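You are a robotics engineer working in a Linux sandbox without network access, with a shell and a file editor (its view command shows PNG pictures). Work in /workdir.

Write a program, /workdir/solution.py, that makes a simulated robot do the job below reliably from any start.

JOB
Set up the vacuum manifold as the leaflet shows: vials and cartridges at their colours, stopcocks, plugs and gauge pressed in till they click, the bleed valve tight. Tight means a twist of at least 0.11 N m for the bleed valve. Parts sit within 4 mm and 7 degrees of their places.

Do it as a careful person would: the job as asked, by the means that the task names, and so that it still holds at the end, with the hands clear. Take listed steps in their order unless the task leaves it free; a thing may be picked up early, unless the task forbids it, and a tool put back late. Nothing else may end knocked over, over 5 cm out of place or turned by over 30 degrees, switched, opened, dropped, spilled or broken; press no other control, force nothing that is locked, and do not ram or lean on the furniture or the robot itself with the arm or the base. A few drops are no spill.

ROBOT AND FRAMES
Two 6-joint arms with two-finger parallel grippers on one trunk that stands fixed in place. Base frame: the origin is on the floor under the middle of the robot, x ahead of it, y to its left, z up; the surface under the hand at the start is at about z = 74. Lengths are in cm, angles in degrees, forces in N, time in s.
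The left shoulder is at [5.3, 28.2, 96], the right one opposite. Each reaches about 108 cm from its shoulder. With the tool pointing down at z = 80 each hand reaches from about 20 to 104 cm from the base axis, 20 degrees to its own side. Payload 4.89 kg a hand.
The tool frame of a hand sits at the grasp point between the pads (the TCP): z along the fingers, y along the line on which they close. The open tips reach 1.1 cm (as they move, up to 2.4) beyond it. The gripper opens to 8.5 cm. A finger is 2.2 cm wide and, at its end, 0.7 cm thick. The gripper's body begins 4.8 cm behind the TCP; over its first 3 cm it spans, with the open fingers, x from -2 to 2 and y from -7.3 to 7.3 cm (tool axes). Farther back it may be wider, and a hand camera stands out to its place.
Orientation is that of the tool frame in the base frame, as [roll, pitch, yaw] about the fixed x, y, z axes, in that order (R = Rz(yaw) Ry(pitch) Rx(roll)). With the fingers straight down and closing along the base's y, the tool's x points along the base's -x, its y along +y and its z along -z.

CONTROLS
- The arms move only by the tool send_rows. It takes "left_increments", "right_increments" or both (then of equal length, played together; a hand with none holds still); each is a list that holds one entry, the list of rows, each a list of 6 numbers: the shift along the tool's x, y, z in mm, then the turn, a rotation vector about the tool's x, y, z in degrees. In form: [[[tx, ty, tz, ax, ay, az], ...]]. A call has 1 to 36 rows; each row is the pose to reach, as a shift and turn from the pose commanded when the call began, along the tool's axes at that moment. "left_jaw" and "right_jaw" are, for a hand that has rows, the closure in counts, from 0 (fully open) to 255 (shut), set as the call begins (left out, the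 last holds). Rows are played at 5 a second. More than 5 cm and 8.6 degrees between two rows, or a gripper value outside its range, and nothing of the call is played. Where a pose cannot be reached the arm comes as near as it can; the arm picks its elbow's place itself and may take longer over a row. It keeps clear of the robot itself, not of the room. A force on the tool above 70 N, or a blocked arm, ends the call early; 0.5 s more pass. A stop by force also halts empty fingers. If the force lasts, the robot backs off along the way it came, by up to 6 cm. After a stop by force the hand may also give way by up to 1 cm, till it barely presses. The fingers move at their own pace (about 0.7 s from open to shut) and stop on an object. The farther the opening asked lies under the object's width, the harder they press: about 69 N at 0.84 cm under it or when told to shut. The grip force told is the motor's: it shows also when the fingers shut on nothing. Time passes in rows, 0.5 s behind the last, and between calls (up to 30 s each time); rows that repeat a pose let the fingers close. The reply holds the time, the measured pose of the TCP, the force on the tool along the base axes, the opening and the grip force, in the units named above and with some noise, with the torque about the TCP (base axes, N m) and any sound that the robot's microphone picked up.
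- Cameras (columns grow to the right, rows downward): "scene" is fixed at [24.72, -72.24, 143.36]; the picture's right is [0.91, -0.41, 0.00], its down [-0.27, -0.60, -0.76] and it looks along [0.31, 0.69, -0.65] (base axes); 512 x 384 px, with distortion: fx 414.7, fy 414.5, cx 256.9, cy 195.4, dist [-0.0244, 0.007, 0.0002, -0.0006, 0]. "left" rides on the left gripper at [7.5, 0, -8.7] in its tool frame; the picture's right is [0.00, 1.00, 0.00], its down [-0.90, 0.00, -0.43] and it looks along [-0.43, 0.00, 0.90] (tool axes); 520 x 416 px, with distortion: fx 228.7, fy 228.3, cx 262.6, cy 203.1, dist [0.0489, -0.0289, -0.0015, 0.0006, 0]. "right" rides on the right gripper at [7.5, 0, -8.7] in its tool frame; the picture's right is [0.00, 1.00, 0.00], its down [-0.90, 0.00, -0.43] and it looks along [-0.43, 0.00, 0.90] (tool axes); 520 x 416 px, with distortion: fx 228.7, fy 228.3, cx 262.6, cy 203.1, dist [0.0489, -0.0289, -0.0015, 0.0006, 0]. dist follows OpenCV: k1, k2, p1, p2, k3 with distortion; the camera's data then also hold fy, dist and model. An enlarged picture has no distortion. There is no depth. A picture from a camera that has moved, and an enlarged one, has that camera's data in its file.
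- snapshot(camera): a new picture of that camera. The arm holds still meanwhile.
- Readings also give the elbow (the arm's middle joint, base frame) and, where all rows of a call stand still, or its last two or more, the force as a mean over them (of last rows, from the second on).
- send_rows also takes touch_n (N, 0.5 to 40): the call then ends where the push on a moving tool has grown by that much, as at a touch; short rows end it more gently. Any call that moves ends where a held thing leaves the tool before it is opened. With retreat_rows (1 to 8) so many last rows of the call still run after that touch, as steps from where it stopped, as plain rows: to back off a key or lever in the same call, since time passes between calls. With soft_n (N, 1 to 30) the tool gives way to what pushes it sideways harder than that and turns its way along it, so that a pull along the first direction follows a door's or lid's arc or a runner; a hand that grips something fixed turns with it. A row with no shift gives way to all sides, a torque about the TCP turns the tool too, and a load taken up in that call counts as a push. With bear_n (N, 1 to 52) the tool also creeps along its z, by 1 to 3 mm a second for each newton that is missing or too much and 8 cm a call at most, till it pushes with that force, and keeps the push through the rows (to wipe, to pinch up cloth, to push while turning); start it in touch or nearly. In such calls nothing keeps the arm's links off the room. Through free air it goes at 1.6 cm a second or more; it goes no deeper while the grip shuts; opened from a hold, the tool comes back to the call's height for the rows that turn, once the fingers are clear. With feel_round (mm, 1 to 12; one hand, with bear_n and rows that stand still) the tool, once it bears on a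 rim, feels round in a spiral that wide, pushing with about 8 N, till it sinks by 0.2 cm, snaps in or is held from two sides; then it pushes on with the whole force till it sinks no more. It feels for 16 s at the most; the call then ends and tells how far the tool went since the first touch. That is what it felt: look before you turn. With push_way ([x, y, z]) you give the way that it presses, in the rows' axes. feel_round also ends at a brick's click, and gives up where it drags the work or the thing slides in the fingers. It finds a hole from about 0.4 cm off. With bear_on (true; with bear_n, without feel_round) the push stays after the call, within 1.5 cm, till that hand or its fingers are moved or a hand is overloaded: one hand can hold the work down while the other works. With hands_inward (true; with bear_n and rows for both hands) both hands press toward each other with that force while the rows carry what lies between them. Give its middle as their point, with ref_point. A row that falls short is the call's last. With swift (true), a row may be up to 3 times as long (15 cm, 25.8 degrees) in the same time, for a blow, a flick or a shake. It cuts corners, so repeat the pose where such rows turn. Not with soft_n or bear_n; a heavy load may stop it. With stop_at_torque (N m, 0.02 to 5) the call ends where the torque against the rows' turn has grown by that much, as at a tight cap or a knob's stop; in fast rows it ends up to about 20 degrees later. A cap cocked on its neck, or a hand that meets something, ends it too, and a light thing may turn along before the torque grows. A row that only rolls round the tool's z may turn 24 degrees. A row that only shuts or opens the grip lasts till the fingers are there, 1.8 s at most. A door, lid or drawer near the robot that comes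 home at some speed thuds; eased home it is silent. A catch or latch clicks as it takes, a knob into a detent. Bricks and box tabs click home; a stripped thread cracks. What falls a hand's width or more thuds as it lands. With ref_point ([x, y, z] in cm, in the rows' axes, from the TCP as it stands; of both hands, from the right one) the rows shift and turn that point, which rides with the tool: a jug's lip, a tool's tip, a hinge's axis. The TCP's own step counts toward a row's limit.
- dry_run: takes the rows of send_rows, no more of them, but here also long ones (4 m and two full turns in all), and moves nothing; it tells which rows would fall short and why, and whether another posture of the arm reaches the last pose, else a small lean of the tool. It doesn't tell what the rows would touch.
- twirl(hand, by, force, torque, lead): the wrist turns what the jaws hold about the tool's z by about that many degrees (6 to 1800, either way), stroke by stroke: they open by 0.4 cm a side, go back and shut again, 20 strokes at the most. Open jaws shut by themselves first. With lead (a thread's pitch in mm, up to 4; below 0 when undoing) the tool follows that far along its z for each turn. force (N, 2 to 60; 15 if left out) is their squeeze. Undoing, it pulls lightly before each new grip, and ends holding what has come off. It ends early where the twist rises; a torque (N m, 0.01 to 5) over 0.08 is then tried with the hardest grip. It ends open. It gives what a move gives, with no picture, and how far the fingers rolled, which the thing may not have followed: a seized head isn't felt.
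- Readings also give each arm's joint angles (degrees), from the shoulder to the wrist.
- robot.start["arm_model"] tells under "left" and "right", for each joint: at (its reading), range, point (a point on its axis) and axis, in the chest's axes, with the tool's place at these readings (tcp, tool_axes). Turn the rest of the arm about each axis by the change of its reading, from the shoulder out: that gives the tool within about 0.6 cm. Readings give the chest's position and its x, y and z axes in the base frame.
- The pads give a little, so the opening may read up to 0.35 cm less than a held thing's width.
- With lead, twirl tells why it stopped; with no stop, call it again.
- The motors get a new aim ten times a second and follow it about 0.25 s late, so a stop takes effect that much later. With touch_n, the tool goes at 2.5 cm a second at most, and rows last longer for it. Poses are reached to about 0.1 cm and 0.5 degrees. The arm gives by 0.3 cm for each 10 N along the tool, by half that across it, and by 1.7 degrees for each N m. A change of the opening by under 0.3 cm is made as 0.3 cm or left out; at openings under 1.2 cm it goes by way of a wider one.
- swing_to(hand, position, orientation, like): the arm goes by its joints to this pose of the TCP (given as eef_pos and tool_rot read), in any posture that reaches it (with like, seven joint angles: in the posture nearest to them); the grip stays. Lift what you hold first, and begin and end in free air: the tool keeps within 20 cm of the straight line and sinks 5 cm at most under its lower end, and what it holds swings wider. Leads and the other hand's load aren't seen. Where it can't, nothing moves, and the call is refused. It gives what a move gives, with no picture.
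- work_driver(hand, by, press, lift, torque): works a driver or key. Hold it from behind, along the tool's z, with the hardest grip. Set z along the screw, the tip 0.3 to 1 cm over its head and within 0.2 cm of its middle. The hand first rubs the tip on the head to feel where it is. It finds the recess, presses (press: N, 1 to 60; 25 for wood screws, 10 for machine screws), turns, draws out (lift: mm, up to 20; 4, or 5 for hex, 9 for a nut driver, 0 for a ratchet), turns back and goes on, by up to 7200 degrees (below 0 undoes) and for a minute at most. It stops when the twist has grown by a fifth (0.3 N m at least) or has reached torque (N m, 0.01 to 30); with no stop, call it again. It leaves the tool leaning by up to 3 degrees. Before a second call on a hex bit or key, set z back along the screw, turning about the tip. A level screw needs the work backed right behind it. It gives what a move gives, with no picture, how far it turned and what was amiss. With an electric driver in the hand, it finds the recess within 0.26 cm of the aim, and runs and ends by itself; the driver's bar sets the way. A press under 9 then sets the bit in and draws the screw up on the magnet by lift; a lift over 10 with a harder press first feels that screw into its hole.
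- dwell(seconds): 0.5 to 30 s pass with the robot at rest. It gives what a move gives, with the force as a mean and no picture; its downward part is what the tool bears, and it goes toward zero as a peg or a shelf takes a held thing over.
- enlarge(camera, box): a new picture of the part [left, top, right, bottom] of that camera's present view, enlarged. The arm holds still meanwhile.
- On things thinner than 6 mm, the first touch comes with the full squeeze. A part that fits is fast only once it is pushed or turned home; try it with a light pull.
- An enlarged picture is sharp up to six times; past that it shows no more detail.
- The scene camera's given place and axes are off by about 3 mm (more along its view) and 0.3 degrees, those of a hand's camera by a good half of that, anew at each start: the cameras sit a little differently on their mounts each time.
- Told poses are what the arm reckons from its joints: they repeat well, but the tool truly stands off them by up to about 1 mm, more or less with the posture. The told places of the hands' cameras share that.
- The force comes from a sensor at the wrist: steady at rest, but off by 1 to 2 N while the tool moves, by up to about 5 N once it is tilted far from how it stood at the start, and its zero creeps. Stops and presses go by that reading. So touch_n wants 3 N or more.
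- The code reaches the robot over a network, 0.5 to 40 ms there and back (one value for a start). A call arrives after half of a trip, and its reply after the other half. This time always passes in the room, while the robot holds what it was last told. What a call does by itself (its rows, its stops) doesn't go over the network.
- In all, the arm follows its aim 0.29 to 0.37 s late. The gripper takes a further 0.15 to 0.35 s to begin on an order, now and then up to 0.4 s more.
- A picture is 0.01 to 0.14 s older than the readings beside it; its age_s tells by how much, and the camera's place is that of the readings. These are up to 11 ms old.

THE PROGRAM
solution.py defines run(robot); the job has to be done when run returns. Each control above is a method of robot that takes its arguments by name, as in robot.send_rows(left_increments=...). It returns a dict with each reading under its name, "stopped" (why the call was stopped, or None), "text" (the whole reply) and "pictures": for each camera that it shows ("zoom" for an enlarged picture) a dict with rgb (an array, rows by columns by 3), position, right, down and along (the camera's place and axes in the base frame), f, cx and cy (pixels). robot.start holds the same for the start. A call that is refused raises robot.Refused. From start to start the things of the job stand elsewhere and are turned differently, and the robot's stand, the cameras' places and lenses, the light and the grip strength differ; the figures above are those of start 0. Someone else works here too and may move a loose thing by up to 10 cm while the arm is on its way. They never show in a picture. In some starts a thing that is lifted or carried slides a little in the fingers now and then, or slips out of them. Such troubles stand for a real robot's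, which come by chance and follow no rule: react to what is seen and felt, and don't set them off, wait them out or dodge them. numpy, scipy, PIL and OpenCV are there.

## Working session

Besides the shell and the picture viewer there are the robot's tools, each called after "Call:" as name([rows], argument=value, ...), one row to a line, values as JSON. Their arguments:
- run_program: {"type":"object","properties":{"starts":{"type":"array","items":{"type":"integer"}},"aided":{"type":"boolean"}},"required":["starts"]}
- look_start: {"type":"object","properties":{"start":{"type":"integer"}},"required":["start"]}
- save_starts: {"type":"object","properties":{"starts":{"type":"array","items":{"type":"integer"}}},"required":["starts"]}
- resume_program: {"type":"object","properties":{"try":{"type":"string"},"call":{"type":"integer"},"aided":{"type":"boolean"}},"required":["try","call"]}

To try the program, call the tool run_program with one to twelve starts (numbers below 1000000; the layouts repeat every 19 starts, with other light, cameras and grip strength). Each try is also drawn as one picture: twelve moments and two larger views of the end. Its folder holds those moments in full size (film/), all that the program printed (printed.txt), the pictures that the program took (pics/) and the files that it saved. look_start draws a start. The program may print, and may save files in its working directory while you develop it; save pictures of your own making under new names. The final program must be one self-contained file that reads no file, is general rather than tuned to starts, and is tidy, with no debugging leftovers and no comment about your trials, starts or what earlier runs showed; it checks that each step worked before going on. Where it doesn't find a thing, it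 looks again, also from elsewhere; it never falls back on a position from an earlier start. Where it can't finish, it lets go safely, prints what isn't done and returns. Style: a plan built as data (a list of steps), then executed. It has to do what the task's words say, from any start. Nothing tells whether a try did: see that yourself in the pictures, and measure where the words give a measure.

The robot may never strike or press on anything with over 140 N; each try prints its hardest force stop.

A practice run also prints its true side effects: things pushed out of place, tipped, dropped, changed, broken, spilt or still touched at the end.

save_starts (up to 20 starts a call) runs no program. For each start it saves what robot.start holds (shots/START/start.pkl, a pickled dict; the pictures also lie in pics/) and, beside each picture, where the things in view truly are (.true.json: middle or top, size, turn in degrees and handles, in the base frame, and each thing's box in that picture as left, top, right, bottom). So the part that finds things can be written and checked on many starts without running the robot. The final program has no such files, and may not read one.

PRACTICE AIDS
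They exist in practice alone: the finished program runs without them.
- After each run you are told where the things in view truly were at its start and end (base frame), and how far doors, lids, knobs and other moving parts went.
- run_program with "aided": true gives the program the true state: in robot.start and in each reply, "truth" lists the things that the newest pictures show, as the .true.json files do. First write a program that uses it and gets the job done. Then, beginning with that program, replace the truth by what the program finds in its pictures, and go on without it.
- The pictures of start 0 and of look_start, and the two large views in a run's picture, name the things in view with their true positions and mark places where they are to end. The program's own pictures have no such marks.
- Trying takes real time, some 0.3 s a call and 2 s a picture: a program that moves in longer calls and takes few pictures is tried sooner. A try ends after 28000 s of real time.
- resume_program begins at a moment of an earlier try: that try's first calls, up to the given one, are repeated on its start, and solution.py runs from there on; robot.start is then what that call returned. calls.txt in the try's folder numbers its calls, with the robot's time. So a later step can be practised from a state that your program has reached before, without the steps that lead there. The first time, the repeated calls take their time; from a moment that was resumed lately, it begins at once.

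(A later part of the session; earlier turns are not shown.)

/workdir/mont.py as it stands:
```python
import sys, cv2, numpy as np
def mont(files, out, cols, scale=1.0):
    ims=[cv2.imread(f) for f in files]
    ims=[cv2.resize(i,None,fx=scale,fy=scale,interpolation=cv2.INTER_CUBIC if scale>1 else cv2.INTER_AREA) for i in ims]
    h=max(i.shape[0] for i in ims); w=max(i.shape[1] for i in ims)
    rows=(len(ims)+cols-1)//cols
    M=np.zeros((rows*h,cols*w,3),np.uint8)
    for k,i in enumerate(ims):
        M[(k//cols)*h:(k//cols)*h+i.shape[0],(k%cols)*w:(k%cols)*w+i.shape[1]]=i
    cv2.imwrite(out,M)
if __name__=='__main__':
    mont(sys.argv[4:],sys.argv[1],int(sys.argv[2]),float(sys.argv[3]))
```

Call:
run_program(starts=[0,8,11,12], aided=true)

```text
start 0: the program ran to its end; ended at 1159 s after 817 calls; force stops 0; side effects: none; picture: runs/012_start0/film.png
truly, at the start (base frame, cm): vial carrier middle [47.1, 28.4, 78.3], turned -94.0 degrees; manifold lid middle [46.4, -0.1, 76.2], turned -86.0 degrees; red-banded vial middle [56.4, 26.8, 78.2], turned -98.0 degrees; red-banded cartridge middle [80.9, 25.8, 77.7], turned -78.0 degrees; yellow-banded vial middle [57.6, 35.6, 78.2], turned -98.0 degrees; yellow-banded cartridge middle [74.8, 15.8, 77.7], turned -132.0 degrees; green-banded vial middle [55.7, 22.5, 78.2], turned -98.0 degrees; green-banded cartridge middle [59.8, 39.3, 74.9], turned 66.0 degrees; blue-banded vial middle [57.0, 31.2, 78.2], turned -98.0 degrees; blue-banded cartridge middle [84.8, 21.1, 77.7], turned -39.0 degrees; luer stopcock middle [50.0, -17.7, 74.6], turned -66.0 degrees; luer stopcock middle [62.3, -30.3, 74.6], turned -152.0 degrees; luer stopcock middle [50.6, -34.5, 74.6], turned 19.0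 degrees; luer stopcock middle [48.3, -38.0, 74.6], turned -12.0 degrees; blanking plug middle [41.4, -17.7, 74.7], turned -129.0 degrees; blanking plug middle [51.7, -25.7, 74.7], turned 87.0 degrees
truly, at the end (base frame, cm): vial carrier middle [47.1, 28.4, 78.3], turned -94.0 degrees; manifold lid middle [60.3, 2.5, 85.4], turned -90.0 degrees; red-banded vial middle [56.4, 26.8, 78.2], turned -98.0 degrees; red-banded cartridge middle [80.9, 25.8, 77.7], turned -78.0 degrees; yellow-banded vial middle [57.6, 35.6, 78.2], turned -98.0 degrees; yellow-banded cartridge middle [74.8, 15.8, 77.7], turned -132.0 degrees; green-banded vial middle [55.7, 22.5, 78.2], turned -98.0 degrees; green-banded cartridge middle [59.8, 39.3, 74.9], turned 66.0 degrees; blue-banded vial middle [57.0, 31.2, 78.2], turned -98.0 degrees; blue-banded cartridge middle [84.8, 21.1, 77.7], turned -39.0 degrees; luer stopcock middle [50.0, -17.7, 74.6], turned -66.0 degrees; luer stopcock middle [62.3, -30.3, 74.6], turned -152.0 degrees; luer stopcock middle [50.6, -34.5, 74.6], turned 19.0 degrees; luer stopcock middle [48.3, -38.0, 74.6], turned -12.0 degrees; blanking plug middle [60.2, -7.1, 86.0], turned -53.0 degrees; blanking plug middle [61.5, 11.4, 85.8], turned -118.0 degrees
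 c0.5 slant 42 handtilt 48>42 ex1
 [12] last plug m0.84 tip shift [-0.08  0.14 -0.04] turn [-0.   0.   0.1] err [-0.06  0.11  0.08] tilt 89/90
    grip tcp [ 43.2  -10.17  76.7 ] L [-0.1  0.9 -0.6] gap 1.39/58
 [13] hold plug m0.61 tip shift [-0.55  0.    1.18] turn [-0.   7.8  0. ] err [-0.   -0.12 -1.28] tilt 8/1
 [14] aim lid m0.87 tip shift [-0.3   0.11 -0.15] turn [ 0.1  0.  -0.1] err [-0.19  0.27 -0.05] tilt 0/0
   t406 r [59.42 13.74 89.6 ] F [-0.1  0.6  0.1] gap 1.39/58N | stopped in row 16 (right hand): TOUCH
    touch -0.12 tip [60.17 12.37 84.27] L [-0.5  0.4  0.4] gap 1.39/58
    press tip [60.17 12.38 84.26] L [-0.9  0.1  4.9] gap 1.39/58
    press tip [60.17 12.38 84.26] L [-2.1  1.9 10. ] gap 1.39/58
    press tip [60.19 12.37 84.27] L [-2.7  1.1 14.1] gap 1.39/58
    press tip [60.18 12.36 84.26] L [-3.2  0.4 18.2] gap 1.39/58
    press tip [60.21 12.33 84.26] L [-1.9  1.7 19.2] gap 1.39/58
    relax tip [60.06 12.4  84.27] L [ 0.3 -0.3  2.7] gap 1.39/58
 [15] hold plug m0.68 tip shift [0.01 0.   0.01] turn [-0.   0.1 -0. ] err [-0.03  0.09 -1.33] tilt 0/9
 [16] confirm plug m0.28 tip shift [0.27 0.04 0.41] turn [-0.1 -0.1  0.1] err [-0.84  0.88 -0.13] tilt 0/94
     off [-0.27  0.04 -0.41] tilt 0.3 yaw 0.1
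   t458 l [60.38 12.21 88.91] F [0.4 0.6 0. ] gap 0.00/56N | stopped in row 10 (left hand): TOUCH
    tamp tcp [60.38 12.21 88.91] L [ 0.8  0.4 -0.2] gap 0.00/56
    press tcp [60.39 12.21 88.87] L [-0.3  1.2  5.3] gap 0.00/56
    press tcp [60.34 12.21 88.87] L [0.3 0.1 9.4] gap 0.00/56
    press tcp [60.35 12.21 88.84] L [-0.3  0.9 13.6] gap 0.00/55
    press tcp [60.34 12.19 88.8 ] L [-1.8  1.7 20.5] gap 0.00/55
    press tcp [60.35 12.2  88.79] L [-4.   0.3 25. ] gap 0.00/55
    press tcp [60.34 12.2  88.81] L [-3.4  1.6 32.2] gap 0.00/55
    press tcp [60.34 12.2  88.79] L [-5.   2.4 37.9] gap 0.00/56
    press tcp [60.33 12.21 88.78] L [-4.1 -0.9 41.5] gap 0.00/55
    press tcp [60.29 12.15 88.39] L [-0.8 -1.8 39.6] gap 0.00/55
    press tcp [60.29 12.16 88.39] L [-4.1 -0.9 46.8] gap 0.00/56
    press tcp [60.27 12.16 88.38] L [-1.6  1.  50.5] gap 0.00/55
    press tcp [60.27 12.17 88.37] L [-3.7  1.5 57. ] gap 0.00/55
    relax tcp [60.03 12.27 88.42] L [-0.1  0.5  1.7] gap 0.00/55
 [17] confirm plug m0.30 tip shift [-0.1  -0.26 -0.14] turn [ 0.  -0.  60.3] err [-1.06  0.52  0.4 ] tilt 0/94
     off [ 0.1  -0.26  0.14] tilt 0.1 yaw 60.3
  no plug is found
  no plug is found
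  no plug is found
  no plug is found
  no plug is found

start 8: the program ran to its end; ended at 1228 s after 793 calls; force stops 0; side effects: none; picture: runs/012_start8/film.png
truly, at the start (base frame, cm): vial carrier middle [55.1, 30.6, 78.3], turned -92.0 degrees; manifold lid middle [58.1, 3.7, 76.2], turned 78.0 degrees; red-banded vial middle [66.0, 25.9, 78.2], turned -97.0 degrees; red-banded cartridge middle [89.1, 33.9, 77.7], turned -177.0 degrees; yellow-banded vial middle [67.2, 34.6, 78.2], turned -97.0 degrees; yellow-banded cartridge middle [82.0, 12.3, 77.7], turned 82.0 degrees; green-banded vial middle [65.4, 21.6, 78.2], turned -97.0 degrees; green-banded cartridge middle [77.4, 45.1, 77.7], turned -171.0 degrees; blue-banded vial middle [66.6, 30.3, 78.2], turned -97.0 degrees; blue-banded cartridge middle [76.8, 27.8, 78.5], turned -90.0 degrees; luer stopcock middle [63.1, -18.5, 74.6], turned -137.0 degrees; luer stopcock middle [63.0, -23.1, 74.6], turned 49.0 degrees; luer stopcock middle [68.1, -34.7, 77.2], turned -97.0 degrees; luer stopcock middle [65.9, -41.8, 77.2], turned 157.0 degrees; blanking plug middle [52.6, -12.3, 74.7], turned -19.0 degrees; blanking plug middle [53.9, -18.0, 74.7], turned -91.0 degrees
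truly, at the end (base frame, cm): vial carrier middle [55.1, 30.6, 78.3], turned -92.0 degrees; manifold lid middle [70.2, 2.6, 85.4], turned 90.0 degrees; red-banded vial middle [66.0, 25.9, 78.2], turned -97.0 degrees; red-banded cartridge middle [89.1, 33.9, 77.7], turned -177.0 degrees; yellow-banded vial middle [67.2, 34.6, 78.2], turned -97.0 degrees; yellow-banded cartridge middle [82.0, 12.3, 77.7], turned 82.0 degrees; green-banded vial middle [65.4, 21.6, 78.2], turned -97.0 degrees; green-banded cartridge middle [77.4, 45.1, 77.7], turned -171.0 degrees; blue-banded vial middle [66.6, 30.3, 78.2], turned -97.0 degrees; blue-banded cartridge middle [76.8, 27.8, 78.5], turned -90.0 degrees; luer stopcock middle [69.9, 9.0, 86.0], turned -90.0 degrees; luer stopcock middle [69.9, 5.8, 85.9], turned -91.0 degrees; luer stopcock middle [69.9, -3.8, 85.9], turned -90.0 degrees; luer stopcock middle [71.3, 6.4, 85.6], turned 179.0 degrees; blanking plug middle [70.2, -7.0, 86.0], turned -30.0 degrees; blanking plug middle [70.2, 12.2, 86.0], turned -164.0 degrees
91/51N | stopped in row 6 (right hand): TOUCH
  > right stopcock [ 57.19 -12.26  74.48] tilt 90 -> yellow stopcock c0.9 slant 42 handtilt 48>42 ex1
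 [30] last stopcock m0.78 tip shift [-0.03 -0.03 -0.01] turn [ 0.1  0.1 -0. ] err [ 0.03 -0.07 -0.08] tilt 89/90 yaw -44/-44.0
    grip tcp [ 55.4  -14.15  76.52] L [-0.1  0.   0.9] gap 1.91/52
 [31] hold stopcock m0.33 tip shift [-0.03 -0.    0.02] turn [ 0.6  0.  -0.7] err [0.03 0.03 0.1 ] tilt 1/1 yaw 166/-102.0
 [32] aim lid m0.90 tip shift [ 0.15 -0.09  0.1 ] turn [ 0.1  0.  -0.1] err [-0.17  0.14 -0.02] tilt 0/0
   t766 r [69.99  3.92 90.48] F [-0.5 -0.4 -0.3] gap 1.91/52N | stopped in row 8 (right hand): TOUCH
    touch 1.96 tip [70.18  5.79 85.44] L [-0.4 -1.1  0.8] gap 1.91/52
    press tip [70.15  5.77 85.24] L [-0.5  0.2  0.2] gap 1.91/51
    press tip [70.12  5.83 85.07] L [ 1.9 -1.8  1.3] gap 1.91/52
    press tip [70.14  5.86 84.99] L [ 0.5 -1.1  3.6] gap 1.91/52
    press tip [70.16  5.87 84.88] L [-0.3 -2.1  5. ] gap 1.91/51
    press tip [70.16  5.89 84.63] L [-0.7 -2.6  4.7] gap 1.91/51
    press tip [70.14  5.9  84.48] L [ 1.  -2.8  4.5] gap 1.91/51
    press tip [70.18  5.87 84.27] L [-1.3 -3.4  6.5] gap 1.91/51
    press tip [70.18  5.93 84.25] L [ 0.5 -3.1  8.9] gap 1.91/51
    press tip [70.18  5.94 84.21] L [ 0.8 -3.2 10.9] gap 1.91/51
    press tip [70.17  5.93 84.11] L [-2.2 -3.3 14.3] gap 1.91/52
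    press tip [70.17  5.93 84.08] L [ 0.6 -1.1 15.1] gap 1.91/51
    press tip [70.17  5.94 83.88] L [-0.3 -3.3 15.6] gap 1.91/51
    press tip [70.17  5.94 83.8 ] L [-0.2 -3.6 15.6] gap 1.91/51
   t783 r [69.94  3.99 88.59] F [ 0.6 -0.5 12.9] gap 1.91/52N | heard: snap
    press tip [70.16  5.92 83.58] L [ 0.7 -1.2 14. ] gap 1.91/52
    relax tip [70.15  5.88 83.57] L [ 0.9 -0.2  3.2] gap 1.91/51
 [33] confirm stopcock m0.80 tip shift [0.02 0.15 0.11] turn [ 1.1 -0.9 -2.2] err [-0.01 -0.08 -0.21] tilt 2/1 yaw 167/-103.0
     off [-0.02  0.15 -0.11] tilt 1.5 yaw 2.2
 [34] last stopcock m0.83 tip shift [-0.18 -0.06 -0.07] turn [0.  0.  0.1] err [ 0.13  0.05 -0.14] tilt 2/1 yaw 167/-103.0
    grip tcp [70.27  6.02 90.08] L [-1.3 -0.4  3.1] gap 1.29/51
    turn 13.0 [-0.12  0.03  0.01] tcp [70.24  6.02 90.08] L [-0.5 -0.1  3.3] gap 1.29/51
 [35] confirm stopcock m0.79 tip shift [-0.06  0.01  0.06] turn [ 0.6 -1.5  1. ] err [-0.   -0.05 -0.2 ] tilt 1/1 yaw 179/-91.0
     off [ 0.06  0.01 -0.06] tilt 1.4 yaw 1.0
Step 7: stopcock
  no stopcock is found
  no stopcock is found
  no stopcock is found

start 11: the program ran to its end; ended at 828 s after 478 calls; force stops 1, the hardest at 88 N; side effects: se lid on the floor; se cock0 on the floor; se cock1 on the floor; se cock3 on the floor; picture: runs/012_start11/film.png
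truly, at the start (base frame, cm): vial carrier middle [48.3, 25.9, 78.3], turned 91.0 degrees; manifold lid middle [52.8, -1.7, 76.2], turned -88.0 degrees; red-banded vial middle [57.7, 27.0, 78.2], turned -104.0 degrees; red-banded cartridge middle [70.0, 31.3, 78.5], turned -95.0 degrees; yellow-banded vial middle [59.8, 35.5, 78.2], turned -104.0 degrees; yellow-banded cartridge middle [77.2, 0.8, 77.7], turned 93.0 degrees; green-banded vial middle [56.6, 22.7, 78.2], turned -104.0 degrees; green-banded cartridge middle [77.0, 35.7, 77.7], turned 41.0 degrees; blue-banded vial middle [58.8, 31.2, 78.2], turned -104.0 degrees; blue-banded cartridge middle [70.6, 15.0, 77.7], turned -27.0 degrees; luer stopcock middle [61.5, -29.4, 77.2], turned -90.0 degrees; luer stopcock middle [61.5, -33.8, 77.2], turned -90.0 degrees; luer stopcock middle [53.9, -41.7, 74.6], turned 174.0 degrees; luer stopcock middle [71.8, -53.9, 74.6], turned -18.0 degrees; blanking plug middle [52.6, -20.6, 74.7], turned 36.0 degrees; blanking plug middle [46.9, -39.7, 74.7], turned -179.0 degrees
truly, at the end (base frame, cm): vial carrier middle [48.3, 25.9, 78.3], turned 91.0 degrees; manifold lid middle [27.4, 38.8, 2.2], turned 97.0 degrees; red-banded vial middle [57.7, 27.0, 78.2], turned -104.0 degrees; red-banded cartridge middle [70.0, 31.3, 78.5], turned -95.0 degrees; yellow-banded vial middle [59.8, 35.5, 78.2], turned -104.0 degrees; yellow-banded cartridge middle [77.2, 0.8, 77.7], turned 93.0 degrees; green-banded vial middle [56.6, 22.7, 78.2], turned -104.0 degrees; green-banded cartridge middle [77.0, 35.7, 77.7], turned 41.0 degrees; blue-banded vial middle [58.8, 31.2, 78.2], turned -104.0 degrees; blue-banded cartridge middle [70.6, 15.0, 77.7], turned -27.0 degrees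; luer stopcock middle [57.3, -37.5, 74.6], turned 32.0 degrees; blanking plug middle [52.6, -20.6, 74.7], turned 36.0 degrees; blanking plug middle [46.9, -39.7, 74.7], turned -179.0 degrees; vacuum gauge middle [71.4, -37.0, 76.2], turned -39.0 degrees; bleed valve middle [69.5, -28.4, 75.6], turned 64.0 degrees; stopcock stand middle [61.9, -35.9, 75.5], turned -90.0 degrees
 [ 56.32 -51.87  88.  ] F [ 0.1 -0.5 -0.5] gap 3.27/0N | stops so far: 1, the hardest at 88 N
   t781 r [ 47.32 -42.84  88.01] F [ 1.5 -0.8  0.2] gap 3.27/0N | stops so far: 1, the hardest at 88 N
   t784 r [ 56.22 -33.84  88.  ] F [ 0.7 -0.6  0. ] gap 3.27/0N | stops so far: 1, the hardest at 88 N
   t789 r [ 70.77 -14.65  93.66] F [ 0.2 -0.7 -0.5] gap 3.27/0N | stops so far: 1, the hardest at 88 N
   t792 r [61.74 -5.64 93.66] F [ 1.4 -0.8  0.9] gap 3.27/0N | stops so far: 1, the hardest at 88 N
   t794 r [70.69  3.4  93.57] F [ 0.7 -0.7  0.1] gap 3.27/0N | stops so far: 1, the hardest at 88 N
  > right stopcock [ 50.84 -42.82  74.6 ] tilt 90 -> green stopcock c1.2 slant 42 handtilt 48>42 ex1
   t801 r [ 47.77 -47.73  80.  ] F [1.1 2.1 1.1] gap 3.27/0N | stops so far: 1, the hardest at 88 N
 [31] last stopcock m0.81 tip shift [-0.02  0.17 -0.01] turn [-0.1 -0.1  0.2] err [-0.1   0.17  0.02] tilt 90/90 yaw 148/-32.0
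   t802 r [ 48.94 -45.54  77.71] F [1.2 2.1 0.6] gap 3.27/0N | stops so far: 1, the hardest at 88 N
   t805 r [ 49.61 -44.53  76.67] F [1.2 1.3 0.1] gap 3.27/0N | stops so far: 1, the hardest at 88 N
   t806 r [ 49.61 -44.53  76.68] F [0.6 1.8 0.4] gap 1.93/51N | stops so far: 1, the hardest at 88 N
    grip tcp [ 49.61 -44.53  76.68] L [-1.3 -0.3  0.1] gap 1.93/51
   t808 r [ 49.51 -44.48  80.62] F [ 1.8  1.8 -0.4] gap 1.93/51N | stops so far: 1, the hardest at 88 N
   t810 r [ 49.59 -44.55  80.63] F [1.3 2.1 0. ] gap 1.93/51N | stops so far: 1, the hardest at 88 N
   t816 r [64.92 -3.68 92.04] F [ 1.3 -4.6 -0.4] gap 1.93/51N | stops so far: 1, the hardest at 88 N
   t817 r [65.08 -3.63 91.81] F [ 1.3 -3.9 -0.5] gap 1.93/51N | stops so far: 1, the hardest at 88 N
 [32] hold stopcock m0.16 tip shift [ 0.05  0.   -0.  ] turn [ 0.3  0.3 -0.3] err [ 0.01 -0.01  0.04] tilt 0/1 yaw -165/-76.0
  the stopcock isn't seen in the fingers
   t819 r [65.05 -3.63 94.84] F [ 1.9 -4.1 -1.5] gap 1.93/52N | stops so far: 1, the hardest at 88 N
   t824 r [ 49.46 -44.43  81.52] F [1.  1.9 0.7] gap 1.93/51N | stops so far: 1, the hardest at 88 N
 [33] hold stopcock m0.22 tip shift [-0.02 -0.    0.03] turn [0.  0.3 0. ] err [0.02 0.05 0.05] tilt 89/90 yaw 148/-34.0
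  the stopcock isn't seen in the fingers
   t828 r [ 57.22 -50.28  92.37] F [1.9 0.8 0.3] gap 0.93/0N | heard: thud / stops so far: 1, the hardest at 88 N / stopped in row 14 (right hand): the held thing left the tool; the commanded pose is now the measured one
  the stopcock slipped out of the fingers

start 12: the program ran to its end; ended at 1704 s after 1070 calls; force stops 0; side effects: none; picture: runs/012_start12/film.png
truly, at the start (base frame, cm): vial carrier middle [56.5, 40.3, 78.3], turned 87.0 degrees; manifold lid middle [55.8, -10.0, 76.2], turned -89.0 degrees; red-banded vial middle [67.0, 26.0, 78.2], turned -82.0 degrees; red-banded cartridge middle [90.5, 27.4, 77.7], turned -102.0 degrees; yellow-banded vial middle [65.8, 34.7, 78.2], turned -82.0 degrees; yellow-banded cartridge middle [69.3, 17.1, 74.9], turned -80.0 degrees; green-banded vial middle [67.7, 21.7, 78.2], turned -82.0 degrees; green-banded cartridge middle [86.2, 39.8, 77.7], turned 67.0 degrees; blue-banded vial middle [66.4, 30.4, 78.2], turned -82.0 degrees; blue-banded cartridge middle [86.7, 11.2, 77.7], turned -136.0 degrees; luer stopcock middle [68.0, -22.6, 74.9], turned -104.0 degrees; luer stopcock middle [61.5, -31.5, 74.6], turned 35.0 degrees; luer stopcock middle [62.1, -41.8, 74.6], turned -135.0 degrees; luer stopcock middle [71.1, -49.8, 74.6], turned 46.0 degrees; blanking plug middle [57.9, -25.7, 74.7], turned 153.0 degrees; blanking plug middle [54.6, -36.7, 76.4], turned -91.0 degrees
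truly, at the end (base frame, cm): vial carrier middle [56.5, 40.3, 78.3], turned 87.0 degrees; manifold lid middle [84.5, 13.7, 76.4], turned -87.0 degrees; red-banded vial middle [67.0, 26.1, 78.2], turned -82.0 degrees; red-banded cartridge middle [90.5, 27.4, 77.7], turned -102.0 degrees; yellow-banded vial middle [65.8, 34.8, 78.2], turned -82.0 degrees; yellow-banded cartridge middle [69.3, 17.1, 74.9], turned -80.0 degrees; green-banded vial middle [67.8, 21.8, 78.2], turned -79.0 degrees; green-banded cartridge middle [86.2, 39.8, 77.7], turned 67.0 degrees; blue-banded vial middle [66.4, 30.4, 78.2], turned -82.0 degrees; blue-banded cartridge middle [92.9, 14.4, 74.9], turned 126.0 degrees; luer stopcock middle [72.1, 2.9, 75.6], turned -6.0 degrees; luer stopcock middle [68.3, 2.5, 75.6], turned 6.0 degrees; luer stopcock middle [84.8, 7.3, 75.9], turned -94.0 degrees; blanking plug middle [57.9, -25.7, 74.7], turned 153.0 degrees; blanking plug middle [54.6, -36.7, 76.4], turned -91.0 degrees; vacuum gauge middle [85.9, -39.7, 76.2], turned -58.0 degrees
9 13.61 80.35] L [-0.7  0.2  0.4] gap 1.29/49
   t798 l [81.53 11.03 91.45] F [-0.5 -0.3  0. ] gap 0.42/0N | stopped in row 4 (left hand): the held thing left the tool; the commanded pose is now the measured one
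  the stopcock slipped out of the fingers
  > left stopcock [84.4   5.95 77.06] tilt 10 -> red stopcock c0.4 slant 30 handtilt 35>30 ex1
 [29] last stopcock m0.80 tip shift [ 0.09 -0.02  0.04] turn [-0.  -0.  -0.2] err [-0.   -0.05 -0.02] tilt 10/11 yaw -172/-83.0
    grip tcp [85.25  7.46 79.53] L [-1.  1. -1.] gap 1.94/48
 [30] hold stopcock m0.49 tip shift [ 0.06 -0.01 -0.  ] turn [-0.5  0.9  0.9] err [-0.02  0.04 -0.01] tilt 1/3 yaw 179/-91.0
 [31] aim lid m0.08 tip shift [-0.12 -0.   -0.08] turn [-0. -0.  0.] 
   t874 l [70.72  5.27 89.4 ] F [-1.1  1.7 -1.2] gap 1.94/48N | stopped in row 15 (left hand): TOUCH
    touch 0.83 tip [70.44  3.8  84.46] L [-0.3  1.   2.1] gap 1.94/48
    press tip [70.4  3.8 84.3] L [-0.8 -0.9  5.4] gap 1.94/48
    press tip [70.39  3.77 84.27] L [-0.2  1.   8.8] gap 1.94/48
    press tip [70.39  3.76 84.26] L [-1.2  2.1 13.5] gap 1.94/48
    press tip [70.38  3.74 84.25] L [-1.1  3.7 17.3] gap 1.94/48
    press tip [70.38  3.73 84.24] L [-0.3  1.1 19.6] gap 1.94/48
    relax tip [70.37  3.84 84.33] L [-0.4  0.5  2.2] gap 1.94/48
 [32] hold stopcock m0.84 tip shift [ 0.04 -0.02 -0.04] turn [-0.3  0.2  0.5] err [ 0.02 -0.08  0.04] tilt 1/1 yaw 180/-89.0
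 [33] confirm stopcock m0.05 tip shift [ 0.09 -0.19  0.12] turn [-0.4 -0.5  1.6] 
     off [-0.09 -0.19 -0.12] tilt 0.3 yaw 1.6
  > left stopcock [92.8  24.58 74.57] tilt 89 -> red stopcock c0.9 slant 54 handtilt 35>54 ex1
 [34] last stopcock m0.85 tip shift [ 0.03 -0.01  0.  ] turn [ 0.1 -0.1 -0.5] err [-0.08  0.05 -0.05] tilt 89/90 yaw -29/-29.0
    grip tcp [91.77 22.83 76.72] L [ 0.5 -2.   5.4] gap 1.94/53
 [35] hold stopcock m0.66 tip shift [ 0.09 -0.   -0.08] turn [-0.2 -0.6  0.1] err [-0.11 -0.01  0.11] tilt 0/1 yaw -45/46.0
 [36] aim lid m0.26 tip shift [-0.05 -0.17 -0.08] turn [-0. -0.  0.] 
    touch -0.79 tip [70.32  3.82 82.84] L [ 1.   0.8 -0.3] gap 1.94/54
    press tip [70.4   3.75 82.67] L [ 0.7  1.2 -1. ] gap 1.94/54
    relax tip [70.42  3.73 82.57] L [ 0.6  0.9 -0.6] gap 1.94/54
 [37] hold stopcock m0.69 tip shift [-0.04  0.02  0.  ] turn [ 0.  -0.2  0.1] err [-0.07  0.06  0.08] tilt 0/1 yaw -45/46.0
 [38] confirm stopcock m0.07 tip shift [-0.24 -0.02  0.92] turn [-0.1  0.2  0.9] 
     off [ 0.24 -0.02 -0.92] tilt 0.6 yaw 0.9
  no stopcock is found
```

```bash
cd /workdir && grep -v "^    press\|^   t[0-9]" runs/012_start0/printed.txt | cut -c1-170 | head -40; echo; grep "^    press\|snap" runs/012_start0/printed.txt | cut -c1-120 | head -30
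```

```text
/workdir/runs/012_start0 {'blue': -6.4, 'green': -3.2, 'yellow': 3.2, 'red': 6.4}
Step 1: lid
  > left lid [46.42 -0.14 76.17] tilt 0 -> lid c0.0 slant 0 handtilt 0>0 ex1
 [1] last lid m0.87 tip shift [-0.01 -0.02  0.02] turn [0.1 0.1 0. ] err [ 0.03 -0.06 -0.05] tilt 0/0
    grip tcp [46.39 -0.14 78.69] L [-0.2  0.1 -0.1] gap 1.77/66
 [2] hold lid m0.78 tip shift [-0.02 -0.04  0.04] turn [-0.  -0.2  0. ] err [-0.03 -0.04 -0.04] tilt 0/1
    touch 0.03 tip [60.26  2.49 83.28] L [-0.3 -0.1 -0.2] gap 1.77/65
    relax tip [60.24  2.47 83.27] L [-1.  0.  2.] gap 1.77/65
 [3] confirm lid m0.85 tip shift [ 0.04  0.1  -0.06] turn [-0.1  0.8  0. ] err [-0.05 -0.04  0.07] tilt 1/0
     off [-0.04  0.1   0.06] tilt 0.6 yaw 0.0
Step 2: plug
  > right plug [ 41.46 -17.74  74.76] tilt 91 -> right plug c1.1 slant 90 handtilt 1>91 ex1
 [4] last plug m0.68 tip shift [-0.3  -0.15 -0.16] turn [ 0.1  0.  -0.1] err [-0.24 -0.17  0.23] tilt 91/90
    grip tcp [ 41.89 -16.94  76.72] L [ 0.   0.  -0.7] gap 1.36/49
 [5] hold plug m0.63 tip shift [-0.17 -0.02  0.7 ] turn [0.6 6.7 0.1] err [-0.27  0.22 -0.48] tilt 7/1
 [6] aim lid m0.35 tip shift [-0.03 -0.1  -0.16] turn [-0.3 -0.  -0. ] err [ 0.02 -0.21  0.03] tilt 0/0
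    touch 0.62 tip [60.25 -6.97 85.11] L [ 0.1 -0.1  1. ] gap 1.36/49
    relax tip [60.3  -6.99 85.09] L [ 0.  -0.3  0.6] gap 1.36/49
    touch 0.61 tip [60.57 -7.02 85.1 ] L [-0.1  0.5  0.5] gap 1.36/49
    relax tip [60.6  -7.04 85.1 ] L [ 0.3 -0.4  3.5] gap 1.36/49
    touch 0.62 tip [60.41 -6.83 85.11] L [0.  0.3 1.7] gap 1.36/49
    relax tip [60.43 -6.84 85.11] L [-0.6  0.3  1. ] gap 1.36/49
    touch 0.40 tip [60.08 -6.79 84.89] L [ 0.8 -0.2 -0.3] gap 1.36/48
    relax tip [60.11 -6.79 84.47] L [-0.1  0.5  2.9] gap 1.36/49
 [7] hold plug m0.53 tip shift [ 0.02 -0.   -0.  ] turn [ 0. -0.  0.] err [-0.18  0.21 -0.51] tilt 0/5
 [8] confirm plug m0.80 tip shift [-0.09  0.08 -0.3 ] turn [ 1.5 -2.1 -0.7] err [ 0.01  0.09 -0.21] tilt 2/5
     off [0.09 0.08 0.3 ] tilt 2.2 yaw 0.6
    tamp tcp [60.24 -6.93 90.59] L [-0.6 -0.1  1.3] gap 0.00/48
    relax tcp [60.07 -7.15 90.  ] L [-1.   0.6  0.8] gap 0.00/49
 [9] confirm plug m0.94 tip shift [ 0.11 -0.06  0.15] turn [   1.3   -1.4 -136.8] err [-0.02 -0.09 -0.03] tilt 2/1
     off [-0.11 -0.06 -0.15] tilt 1.6 yaw 136.8
Step 3: plug
  > right plug [ 51.78 -25.69  74.69] tilt 88 -> REST [46.13 -7.87 74.69] c1.3 slant 88 handtilt 0>2 ex1
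 [10] last plug m0.84 tip shift [-0. -0.  0.] turn [ 0. -0.  0.] err [ 0.08  0.01 -0.01] tilt 88/90
    grip tcp [ 51.81 -25.68  76.53] L [-0.9  0.4  0.6] gap 3.20/26
 [11] hold plug m0.74 tip shift [-0.02 -0.   -0.06] turn [ 0.  -0.   0.9] err [ 0.02 -0.09  0.06] tilt 90/92
  > right plug [44.82 -8.71 74.69] tilt 90 -> left plug c0.5 slant 42 handtilt 48>42 ex1
 [12] last plug m0.84 tip shift [-0.08  0.14 -0.04] turn [-0.   0.   0.1] err [-0.06  0.11  0.08] tilt 89/90
    grip tcp [ 43.2  -10.17  76.7 ] L [-0.1  0.9 -0.6] gap 1.39/58
 [13] hold plug m0.61 tip shift [-0.55  0.    1.18] turn [-0.   7.8  0. ] err [-0.   -0.12 -1.28] tilt 8/1

    press tip [60.28  2.49 83.27] L [-0.7  0.9  4.8] gap 1.77/66
    press tip [60.29  2.47 83.27] L [-2.1  0.8  7.5] gap 1.77/66
    press tip [60.26 -6.97 85.11] L [1.  0.  3.6] gap 1.36/48
    press tip [60.25 -6.97 85.11] L [1.  0.  9.9] gap 1.36/48
    press tip [60.25 -6.97 85.11] L [ 1.1  0.  13.1] gap 1.36/48
    press tip [60.25 -6.96 85.12] L [ 1.1  0.1 16.6] gap 1.36/49
    press tip [60.25 -6.97 85.12] L [-1.1  0.7 19.4] gap 1.36/49
    press tip [60.57 -7.02 85.1 ] L [0.  0.  3.4] gap 1.36/48
    press tip [60.57 -7.02 85.1 ] L [ 2.8 -0.4 10.1] gap 1.36/48
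    press tip [60.56 -7.02 85.1 ] L [ 1.   0.2 12.9] gap 1.36/49
    press tip [60.56 -7.02 85.11] L [ 1.2  0.  16.1] gap 1.36/49
    press tip [60.55 -7.02 85.1 ] L [ 1.1  0.2 19.1] gap 1.36/49
    press tip [60.4  -6.83 85.11] L [0.2 0.  4.5] gap 1.36/49
    press tip [60.41 -6.82 85.11] L [ 0.7 -0.3 11.2] gap 1.36/49
    press tip [60.4  -6.83 85.11] L [ 0.5  0.2 14.5] gap 1.36/48
    press tip [60.4  -6.82 85.1 ] L [ 0.6  0.1 18. ] gap 1.36/49
    press tip [60.39 -6.82 85.11] L [-0.8 -2.3 21.2] gap 1.36/49
    press tip [60.1  -6.76 84.88] L [-2.5  1.   3.5] gap 1.36/49
    press tip [60.09 -6.76 84.86] L [-0.3  0.1  5.7] gap 1.36/49
    press tip [60.08 -6.77 84.77] L [-0.1  0.3  9.9] gap 1.36/49
    press tip [60.1  -6.79 84.7 ] L [-2.  -2.1 11.3] gap 1.36/48
    press tip [60.1  -6.78 84.68] L [ 1.7 -1.2 16. ] gap 1.36/49
    press tip [60.12 -6.77 84.52] L [ 0.6 -0.1 14.3] gap 1.36/49
    press tip [60.12 -6.77 84.51] L [ 0.5  0.  15.7] gap 1.36/49
    press tip [60.11 -6.77 84.52] L [ 0.4  0.2 18.6] gap 1.36/49
    press tip [60.11 -6.78 84.48] L [ 0.1  0.  20.4] gap 1.36/49
    press tcp [60.27 -6.93 90.57] L [-0.8 -0.3  6.8] gap 0.00/48
    press tcp [60.33 -6.9  90.52] L [-0.7 -1.9 11.3] gap 0.00/49
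    press tcp [60.32 -6.92 90.5 ] L [-0.8 -1.2 17.3] gap 0.00/58
    press tcp [60.34 -6.94 90.49] L [-1.  -1.3 21.6] gap 0.00/59
```

```bash
cd /workdir && python3 mont.py v/a.png 3 1 runs/012_start0/n0{05,06,12,13,15,16}.png
```

```text
(no output)
```

View /workdir/v/a.png

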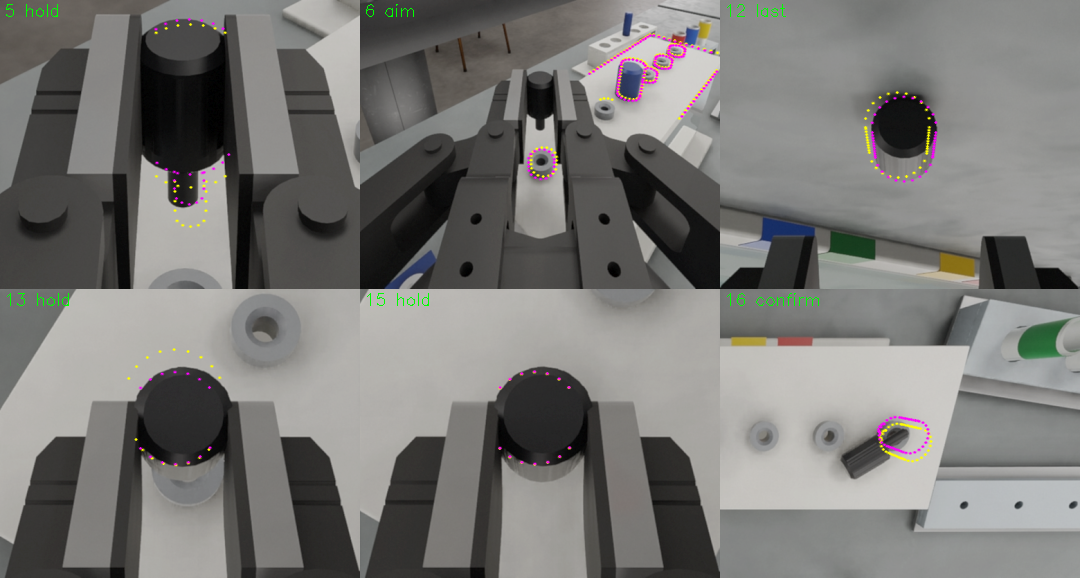

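```bash
cd /workdir && grep -v "^    press\|^   t[0-9].*TOUCH$" runs/012_start8/printed.txt | cut -c1-150 | sed -n 9,62p
```

```text
 [3] hold lid m0.84 tip shift [-0.03 -0.01 -0.07] turn [ 0.1 -0.   0.1] err [ 0.02 -0.02  0.04] tilt 0/1
    touch 0.08 tip [70.26  2.43 83.32] L [ 0.3 -0.5  0.2] gap 1.79/58
    relax tip [70.28  2.43 83.31] L [0.1 0.3 1.7] gap 1.79/58
 [4] confirm lid m0.89 tip shift [ 0.04 -0.08 -0.03] turn [0.  0.1 0.2] err [-0.05 -0.01  0.02] tilt 0/0
     off [-0.04 -0.08  0.03] tilt 0.2 yaw 0.2
Step 2: plug
  > right plug [ 52.62 -12.42  74.58] tilt 90 -> right plug c0.5 slant 42 handtilt 48>42 ex1
 [5] last plug m0.75 tip shift [-0.07  0.05 -0.03] turn [-0.   0.   0.1] err [ 0.06 -0.08 -0.05] tilt 90/90
    grip tcp [ 50.6  -11.7   76.46] L [0.9 2.2 1.8] gap 1.40/49
 [6] hold plug m0.71 tip shift [ 0.01 -0.01  0.01] turn [-0.   0.3 -0. ] err [-0.03  0.01 -0.06] tilt 1/1
 [7] aim lid m0.76 tip shift [0.15 0.05 0.08] turn [ 0.1  0.  -0.2] err [-0.2   0.05 -0.1 ] tilt 1/0
    touch 0.90 tip [70.14 -7.17 85.32] L [0.3 0.  0.4] gap 1.40/49
   t249 r [71.73 -8.06 88.14] F [ 2.4 -1.7 22.9] gap 1.40/49N | heard: snap
    relax tip [70.23 -7.19 84.36] L [-0.9  0.6  3.2] gap 1.40/48
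 [8] confirm plug m0.95 tip shift [-0.08  0.02  0.26] turn [-0.1 -0.2  0.1] err [-0.04 -0.05 -0.27] tilt 0/0
     off [ 0.08  0.02 -0.26] tilt 0.3 yaw 0.1
Step 3: plug
  > right plug [ 53.86 -18.08  74.51] tilt 88 -> left plug c0.8 slant 30 handtilt 58>29 ex1
 [9] last plug m0.73 tip shift [-0.08 -0.07 -0.04] turn [-0. -0.  0.] err [ 0.03 -0.   -0.24] tilt 88/90
    grip tcp [ 53.95 -15.72  76.36] L [1.1 1.  1.1] gap 1.40/52
 [10] hold plug m0.78 tip shift [ 0.06 -0.    0.08] turn [0.  0.1 0. ] err [ 0.16  0.07 -0.08] tilt 1/3
 [11] aim lid m0.83 tip shift [-0.19  0.01 -0.03] turn [-0. -0. -0.] err [ 0.08 -0.02 -0.01] tilt 1/0
    touch 0.99 tip [70.36 11.98 85.37] L [ 0.1 -0.2  0. ] gap 1.40/51
   t307 r [68.77 11.57 88.32] F [ 0.5  3.5 15.6] gap 1.40/52N | heard: snap
    relax tip [70.39 12.   84.25] L [0.3 0.1 2.6] gap 1.40/51
 [12] confirm plug m0.88 tip shift [-0.02  0.02  0.07] turn [-1.  -0.9  0.1] err [ 0.01 -0.08 -0.21] tilt 1/1
     off [ 0.02  0.02 -0.07] tilt 0.7 yaw 0.1
Step 4: stopcock
  > right stopcock [ 68.08 -34.78  77.13] tilt 0 -> blue stopcock c0.1 slant 0 handtilt 0>1 ex1
 [13] last stopcock m0.68 tip shift [-0.05  0.03 -0.02] turn [0.  0.  0.2] err [ 0.03 -0.05 -0.05] tilt 0/0 yaw 174/-97.0
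    grip tcp [ 68.42 -34.84  81.45] L [-0.8 -1.1 -1.6] gap 1.29/45
 [14] hold stopcock m0.68 tip shift [-0.03  0.01  0.  ] turn [-0.  -0.3  1.6] err [ 0.04 -0.03 -0.08] tilt 1/1 yaw 179/-92.0
 [15] aim lid m0.82 tip shift [0.02 0.05 0.08] turn [-0.  -0.   0.1] err [-0.04 -0.03 -0.05] tilt 1/0
    touch 1.28 tip [70.2  -4.05 84.81] L [-0.5 -0.8 -0.1] gap 1.29/45
   t398 r [70.3  -3.95 90.03] F [ 1.9  0.8 19.8] gap 1.29/45N | heard: snap
    relax tip [70.19 -4.   83.37] L [-0.6 -0.1  2.6] gap 1.29/45
 [16] confirm stopcock m0.56 tip shift [0.13 0.01 0.24] turn [-0.2 -0.6  1. ] err [-0.01 -0.07 -0.17] tilt 0/0 yaw 179/-90.0
     off [-0.13  0.01 -0.24] tilt 0.4 yaw 1.0
Step 5: stopcock
  > right stopcock [ 65.88 -41.99  77.14] tilt 0 -> red stopcock c0.2 slant 0 handtilt 0>1 ex1
 [17] last stopcock m0.84 tip shift [0.08 0.1  0.03] turn [-0.5  0.   0.6] err [-0.07 -0.1  -0.09] tilt 1/3 yaw 66/157.0
    grip tcp [ 65.7  -42.21  81.47] L [-0.8  0.5  2.9] gap 1.29/52
 [18] hold stopcock m0.42 tip shift [-2.17  0.   -1.49] turn [  0.  -20.2   0.1] 
 [19] aim lid m0.77 tip shift [-0.13 -0.27 -0.07] turn [ 0. -0. -0.] err [ 0.21  0.12 -0.03] tilt 1/0
    touch 2.14 tip [70.36  8.93 85.6 ] L [-0.5  0.7  0.3] gap 1.29/51
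    relax tip [70.33  9.43 85.37] L [ 0.7 -0.2  2.6] gap 1.29/51
    touch 1.92 tip [70.65  8.91 85.38] L [ 0.8 -0.4  1.2] gap 1.29/51
    relax tip [70.45  9.63 82.84] L [ 0.5 -0.9  3.3] gap 1.29/51
 [20] hold stopcock m0.33 tip shift [-0.03  0.    0.02] turn [-0.  -0.3 -0. ] 
 [21] confirm stopcock m0.09 tip shift [-0.22  0.05 -0.45] turn [-0.4 -1.1 -0.1] 
     off [0.22 0.05 0.45] tilt 0.2 yaw 0.1
  > right stopcock [ 63.1  -18.66  74.51] tilt 90 -> red stopcock c0.7 slant 42 handtilt 48>42 ex1
 [22] last stopcock m0.63 tip shift [ 0.02 -0.02  0.01] turn [ 0. -0. -0.] err [-0.02 -0.16 -0.11] tilt 90/90 yaw -137/-137.0
    grip tcp [ 61.32 -16.79  76.45] L [0.5 0.3 1.5] gap 1.91/48
```

```bash
cd /workdir && grep -v "^    press\|^   t[0-9].*TOUCH$\|| stops so far: 1, the hardest at 88 N$" runs/012_start11/printed.txt | cut -c1-190 | sed -n 10,75p
```

```text
     off [0.   0.03 0.02] tilt 0.0 yaw 0.1
Step 2: stopcock
  > right stopcock [ 61.54 -29.38  77.3 ] tilt 0 -> blue stopcock c0.0 slant 0 handtilt 0>0 ex1
 [4] last stopcock m0.82 tip shift [-0.02  0.02 -0.  ] turn [-0.1 -0.   0.1] err [0.06 0.03 0.1 ] tilt 0/0 yaw -180/-90.0
    grip tcp [ 61.81 -29.37  80.73] L [-0.3 -0.3  0.7] gap 1.27/50
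 [5] hold stopcock m0.57 tip shift [-0.01  0.01  0.01] turn [-0.  -0.1  0.7] err [0.11 0.02 0.  ] tilt 0/0 yaw 179/-90.0
 [6] aim lid m0.80 tip shift [-0.05 -0.01  0.01] turn [-0.  0.  0.] err [0.09 0.03 0.09] tilt 0/0
    touch 1.79 tip [65.38 -8.91 85.39] L [0.3 0.7 0.5] gap 1.27/50
   t229 r [65.3  -8.91 89.41] F [ 0.5 -0.8 14.5] gap 1.27/50N | heard: snap
    relax tip [65.3  -8.93 83.62] L [ 0.  -0.3  1.4] gap 1.27/50
 [7] confirm stopcock m0.56 tip shift [ 0.04 -0.04 -0.1 ] turn [-0.1 -0.2 -1.2] err [ 0.09 -0.01  0.16] tilt 0/0 yaw -179/-89.0
     off [-0.04 -0.04  0.1 ] tilt 0.2 yaw 1.2
 [8] last stopcock m0.49 tip shift [0.05 0.04 0.02] turn [ 0.1 -0.  -0.2] err [0.03 0.03 0.14] tilt 0/0 yaw -179/-89.0
    grip tcp [65.21 -8.82 89.5 ] L [-0.3  0.3  0.8] gap 1.27/49
    turn -1.7 [0.04 0.06 0.02] tcp [65.23 -8.83 89.52] L [0.5 0.  0.2] gap 1.27/50
 [9] confirm stopcock m0.62 tip shift [-0.03  0.07 -0.07] turn [-0.  -0.5  0.3] err [ 0.11 -0.    0.09] tilt 1/1 yaw 179/-91.0
     off [0.03 0.07 0.06] tilt 0.8 yaw 0.3
Step 3: stopcock
  > right stopcock [ 61.53 -33.78  77.29] tilt 0 -> red stopcock c0.1 slant 0 handtilt 0>0 ex1
 [10] last stopcock m0.80 tip shift [-0.01  0.01 -0.  ] turn [-0. -0.  0.] err [0.03 0.03 0.09] tilt 0/0 yaw 180/-90.0
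    grip tcp [ 61.86 -33.75  80.71] L [0.3 0.5 1.1] gap 1.27/50
 [11] hold stopcock m0.59 tip shift [0.01 0.01 0.01] turn [-0.   0.1  0.1] err [0.05 0.01 0.05] tilt 0/1 yaw 180/-90.0
 [12] aim lid m0.81 tip shift [ 0.09 -0.03 -0.03] turn [-0.  0.  0.] err [-0.01  0.08  0.06] tilt 0/0
    touch 1.82 tip [65.37  3.98 85.38] L [-0.2 -0.4  1.1] gap 1.27/50
   t316 r [65.36  3.97 89.44] F [-1.6  1.9 12.1] gap 1.27/50N | heard: snap
    relax tip [65.31  3.92 83.67] L [-0.4 -0.1  1. ] gap 1.27/49
 [13] confirm stopcock m0.59 tip shift [ 0.14 -0.13 -0.15] turn [-0.6  0.1 -0.6] err [0.09 0.05 0.03] tilt 0/0 yaw -180/-90.0
     off [-0.14 -0.13  0.15] tilt 0.4 yaw 0.6
Step 4: stopcock
  > right stopcock [ 71.84 -53.87  74.6 ] tilt 90 -> yellow stopcock c1.2 slant 42 handtilt 48>42 ex1
 [14] last stopcock m0.80 tip shift [-0.04  0.2  -0.03] turn [ 0.1 -0.2 -0.4] err [-0.14  0.1   0.05] tilt 90/90 yaw -18/-18.0
    grip tcp [ 70.91 -56.24  76.71] L [-0.1  2.1  1.3] gap 1.93/53
 [15] hold stopcock m0.68 tip shift [-0.31 -0.06  1.37] turn [ 6.3  5.1 -6.5] err [ 0.01 -0.02 -1.26] tilt 5/7 yaw 174/-95.0
 [16] aim lid m0.85 tip shift [-0.3  -0.09 -0.16] turn [-0.  -0.1  0. ] err [ 0.01 -0.28 -0.06] tilt 0/0
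    touch 0.67 tip [65.24  0.36 84.14] L [-0.3  0.8  0.7] gap 1.93/51
    relax tip [65.17  0.61 82.71] L [1.4 0.3 3.3] gap 1.93/51
 [17] hold stopcock m0.56 tip shift [ 0.05 -0.    0.02] turn [ 1.2  0.5 -1.6] err [-0.02 -0.01 -1.23] tilt 1/1 yaw 167/-104.0
 [18] confirm stopcock m0.66 tip shift [ 0.06  0.01 -0.5 ] turn [ 0.4 -0.3 -1.3] err [0.03 0.05 0.1 ] tilt 1/1 yaw 166/-104.0
     off [-0.07  0.01  0.5 ] tilt 0.5 yaw 1.3
 [19] last stopcock m0.75 tip shift [-0.01  0.19 -0.  ] turn [-0.  -0.   0.1] err [-0.12  0.16  0.11] tilt 0/1 yaw 166/-104.0
    grip tcp [65.05  0.75 90.76] L [ 1.1 -2.7  1.7] gap 1.27/50
    turn 13.8 [-0.12  0.04 -0.01] tcp [65.06  0.72 90.77] L [-0.4 -2.5  0. ] gap 1.27/49
 [20] confirm stopcock m0.65 tip shift [ 0.03  0.06 -0.55] turn [-0.1 -0.8  0.9] err [-0.    0.04  0.08] tilt 1/1 yaw 179/-90.0
     off [-0.03  0.06  0.55] tilt 0.8 yaw 0.8
    tamp tcp [65.16  0.74 91.13] L [-0.5 -0.1  0.6] gap 0.00/51
   t439 r [65.16  0.73 90.6 ] F [-0.6  0.5 10.3] gap 0.00/51N | heard: snap
    relax tcp [65.11  0.66 90.6 ] L [-0.1  0.4  2.4] gap 0.00/51
 [21] confirm stopcock m0.85 tip shift [-0.02  0.02  0.  ] turn [-0.3 -0.6  0.9] err [0.04 0.05 0.07] tilt 0/0 yaw 179/-91.0
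     off [ 0.02  0.02 -0.  ] tilt 0.5 yaw 0.9
Step 5: stopcock
  > right stopcock [ 53.96 -41.63  74.56] tilt 88 -> green stopcock c1.4 slant 54 handtilt 34>54 ex1
 [22] last stopcock m0.92 tip shift [-0.18 -0.05 -0.09] turn [-0.  -0.1  0. ] err [-0.   -0.02  0.13] tilt 89/90 yaw 173/174.0
    grip tcp [ 54.11 -39.65  76.94] L [-0.2 -3.7 -1. ] gap 1.93/48
 [23] hold stopcock m0.78 tip shift [-0.18 -0.01 -0.  ] turn [ 0.2 -1.2 -0.2] err [ 0.01 -0.18 -0.15] tilt 1/2 yaw 165/-105.0
 [24] aim lid m0.76 tip shift [-0.15 -0.09 -0.09] turn [-0.1 -0.   0. ] err [-0.04 -0.1  -0.01] tilt 0/0
    touch 1.68 tip [65.2  -5.8  85.18] L [-0.1  0.1 -0.7] gap 1.93/48
    relax tip [65.46 -5.48 83.67] L [ 1.9 -0.2  5.2] gap 1.27/20
 [25] hold stopcock m0.18 tip shift [-0.09 -0.    0.02] turn [-0.  -0.3  0. ] err [ 0.17 -0.14 -0.47] tilt 0/2 yaw 164/-146.0
  the stopcock isn't seen in the fingers
 [26] hold stopcock m0.46 tip shift [0.13 0.   1.42] turn [ 0.  23.8 -0. ] 
   t528 r [ 54.42 -37.9   81.13] F [-2.1 -6.2  2. ] gap 1.27/19N | stops so far: 1, the hardest at 88 N / stopped in row 2 (right hand): the force on the tool passed its limit at 88 N (the r
  the right arm was stopped short (stopped in row 2 (right hand): the force on the tool passed its limit at 88 N (the readings are from after the stop); the commanded pose is now the measure
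   t633 r [65.03 -3.01 98.04] F [0.8 0.5 0. ] gap 1.27/18N | heard: thud, thud / stops so far: 1, the hardest at 88 N
  no stopcock is found
 [27] hold stopcock m0.34 tip shift [0.01 0.01 0.05] turn [-0.   0.1  0. ] 
  > right stopcock [ 50.96 -42.99  74.6 ] tilt 90 -> green stopcock c1.1 slant 42 handtilt 48>42 ex1
```

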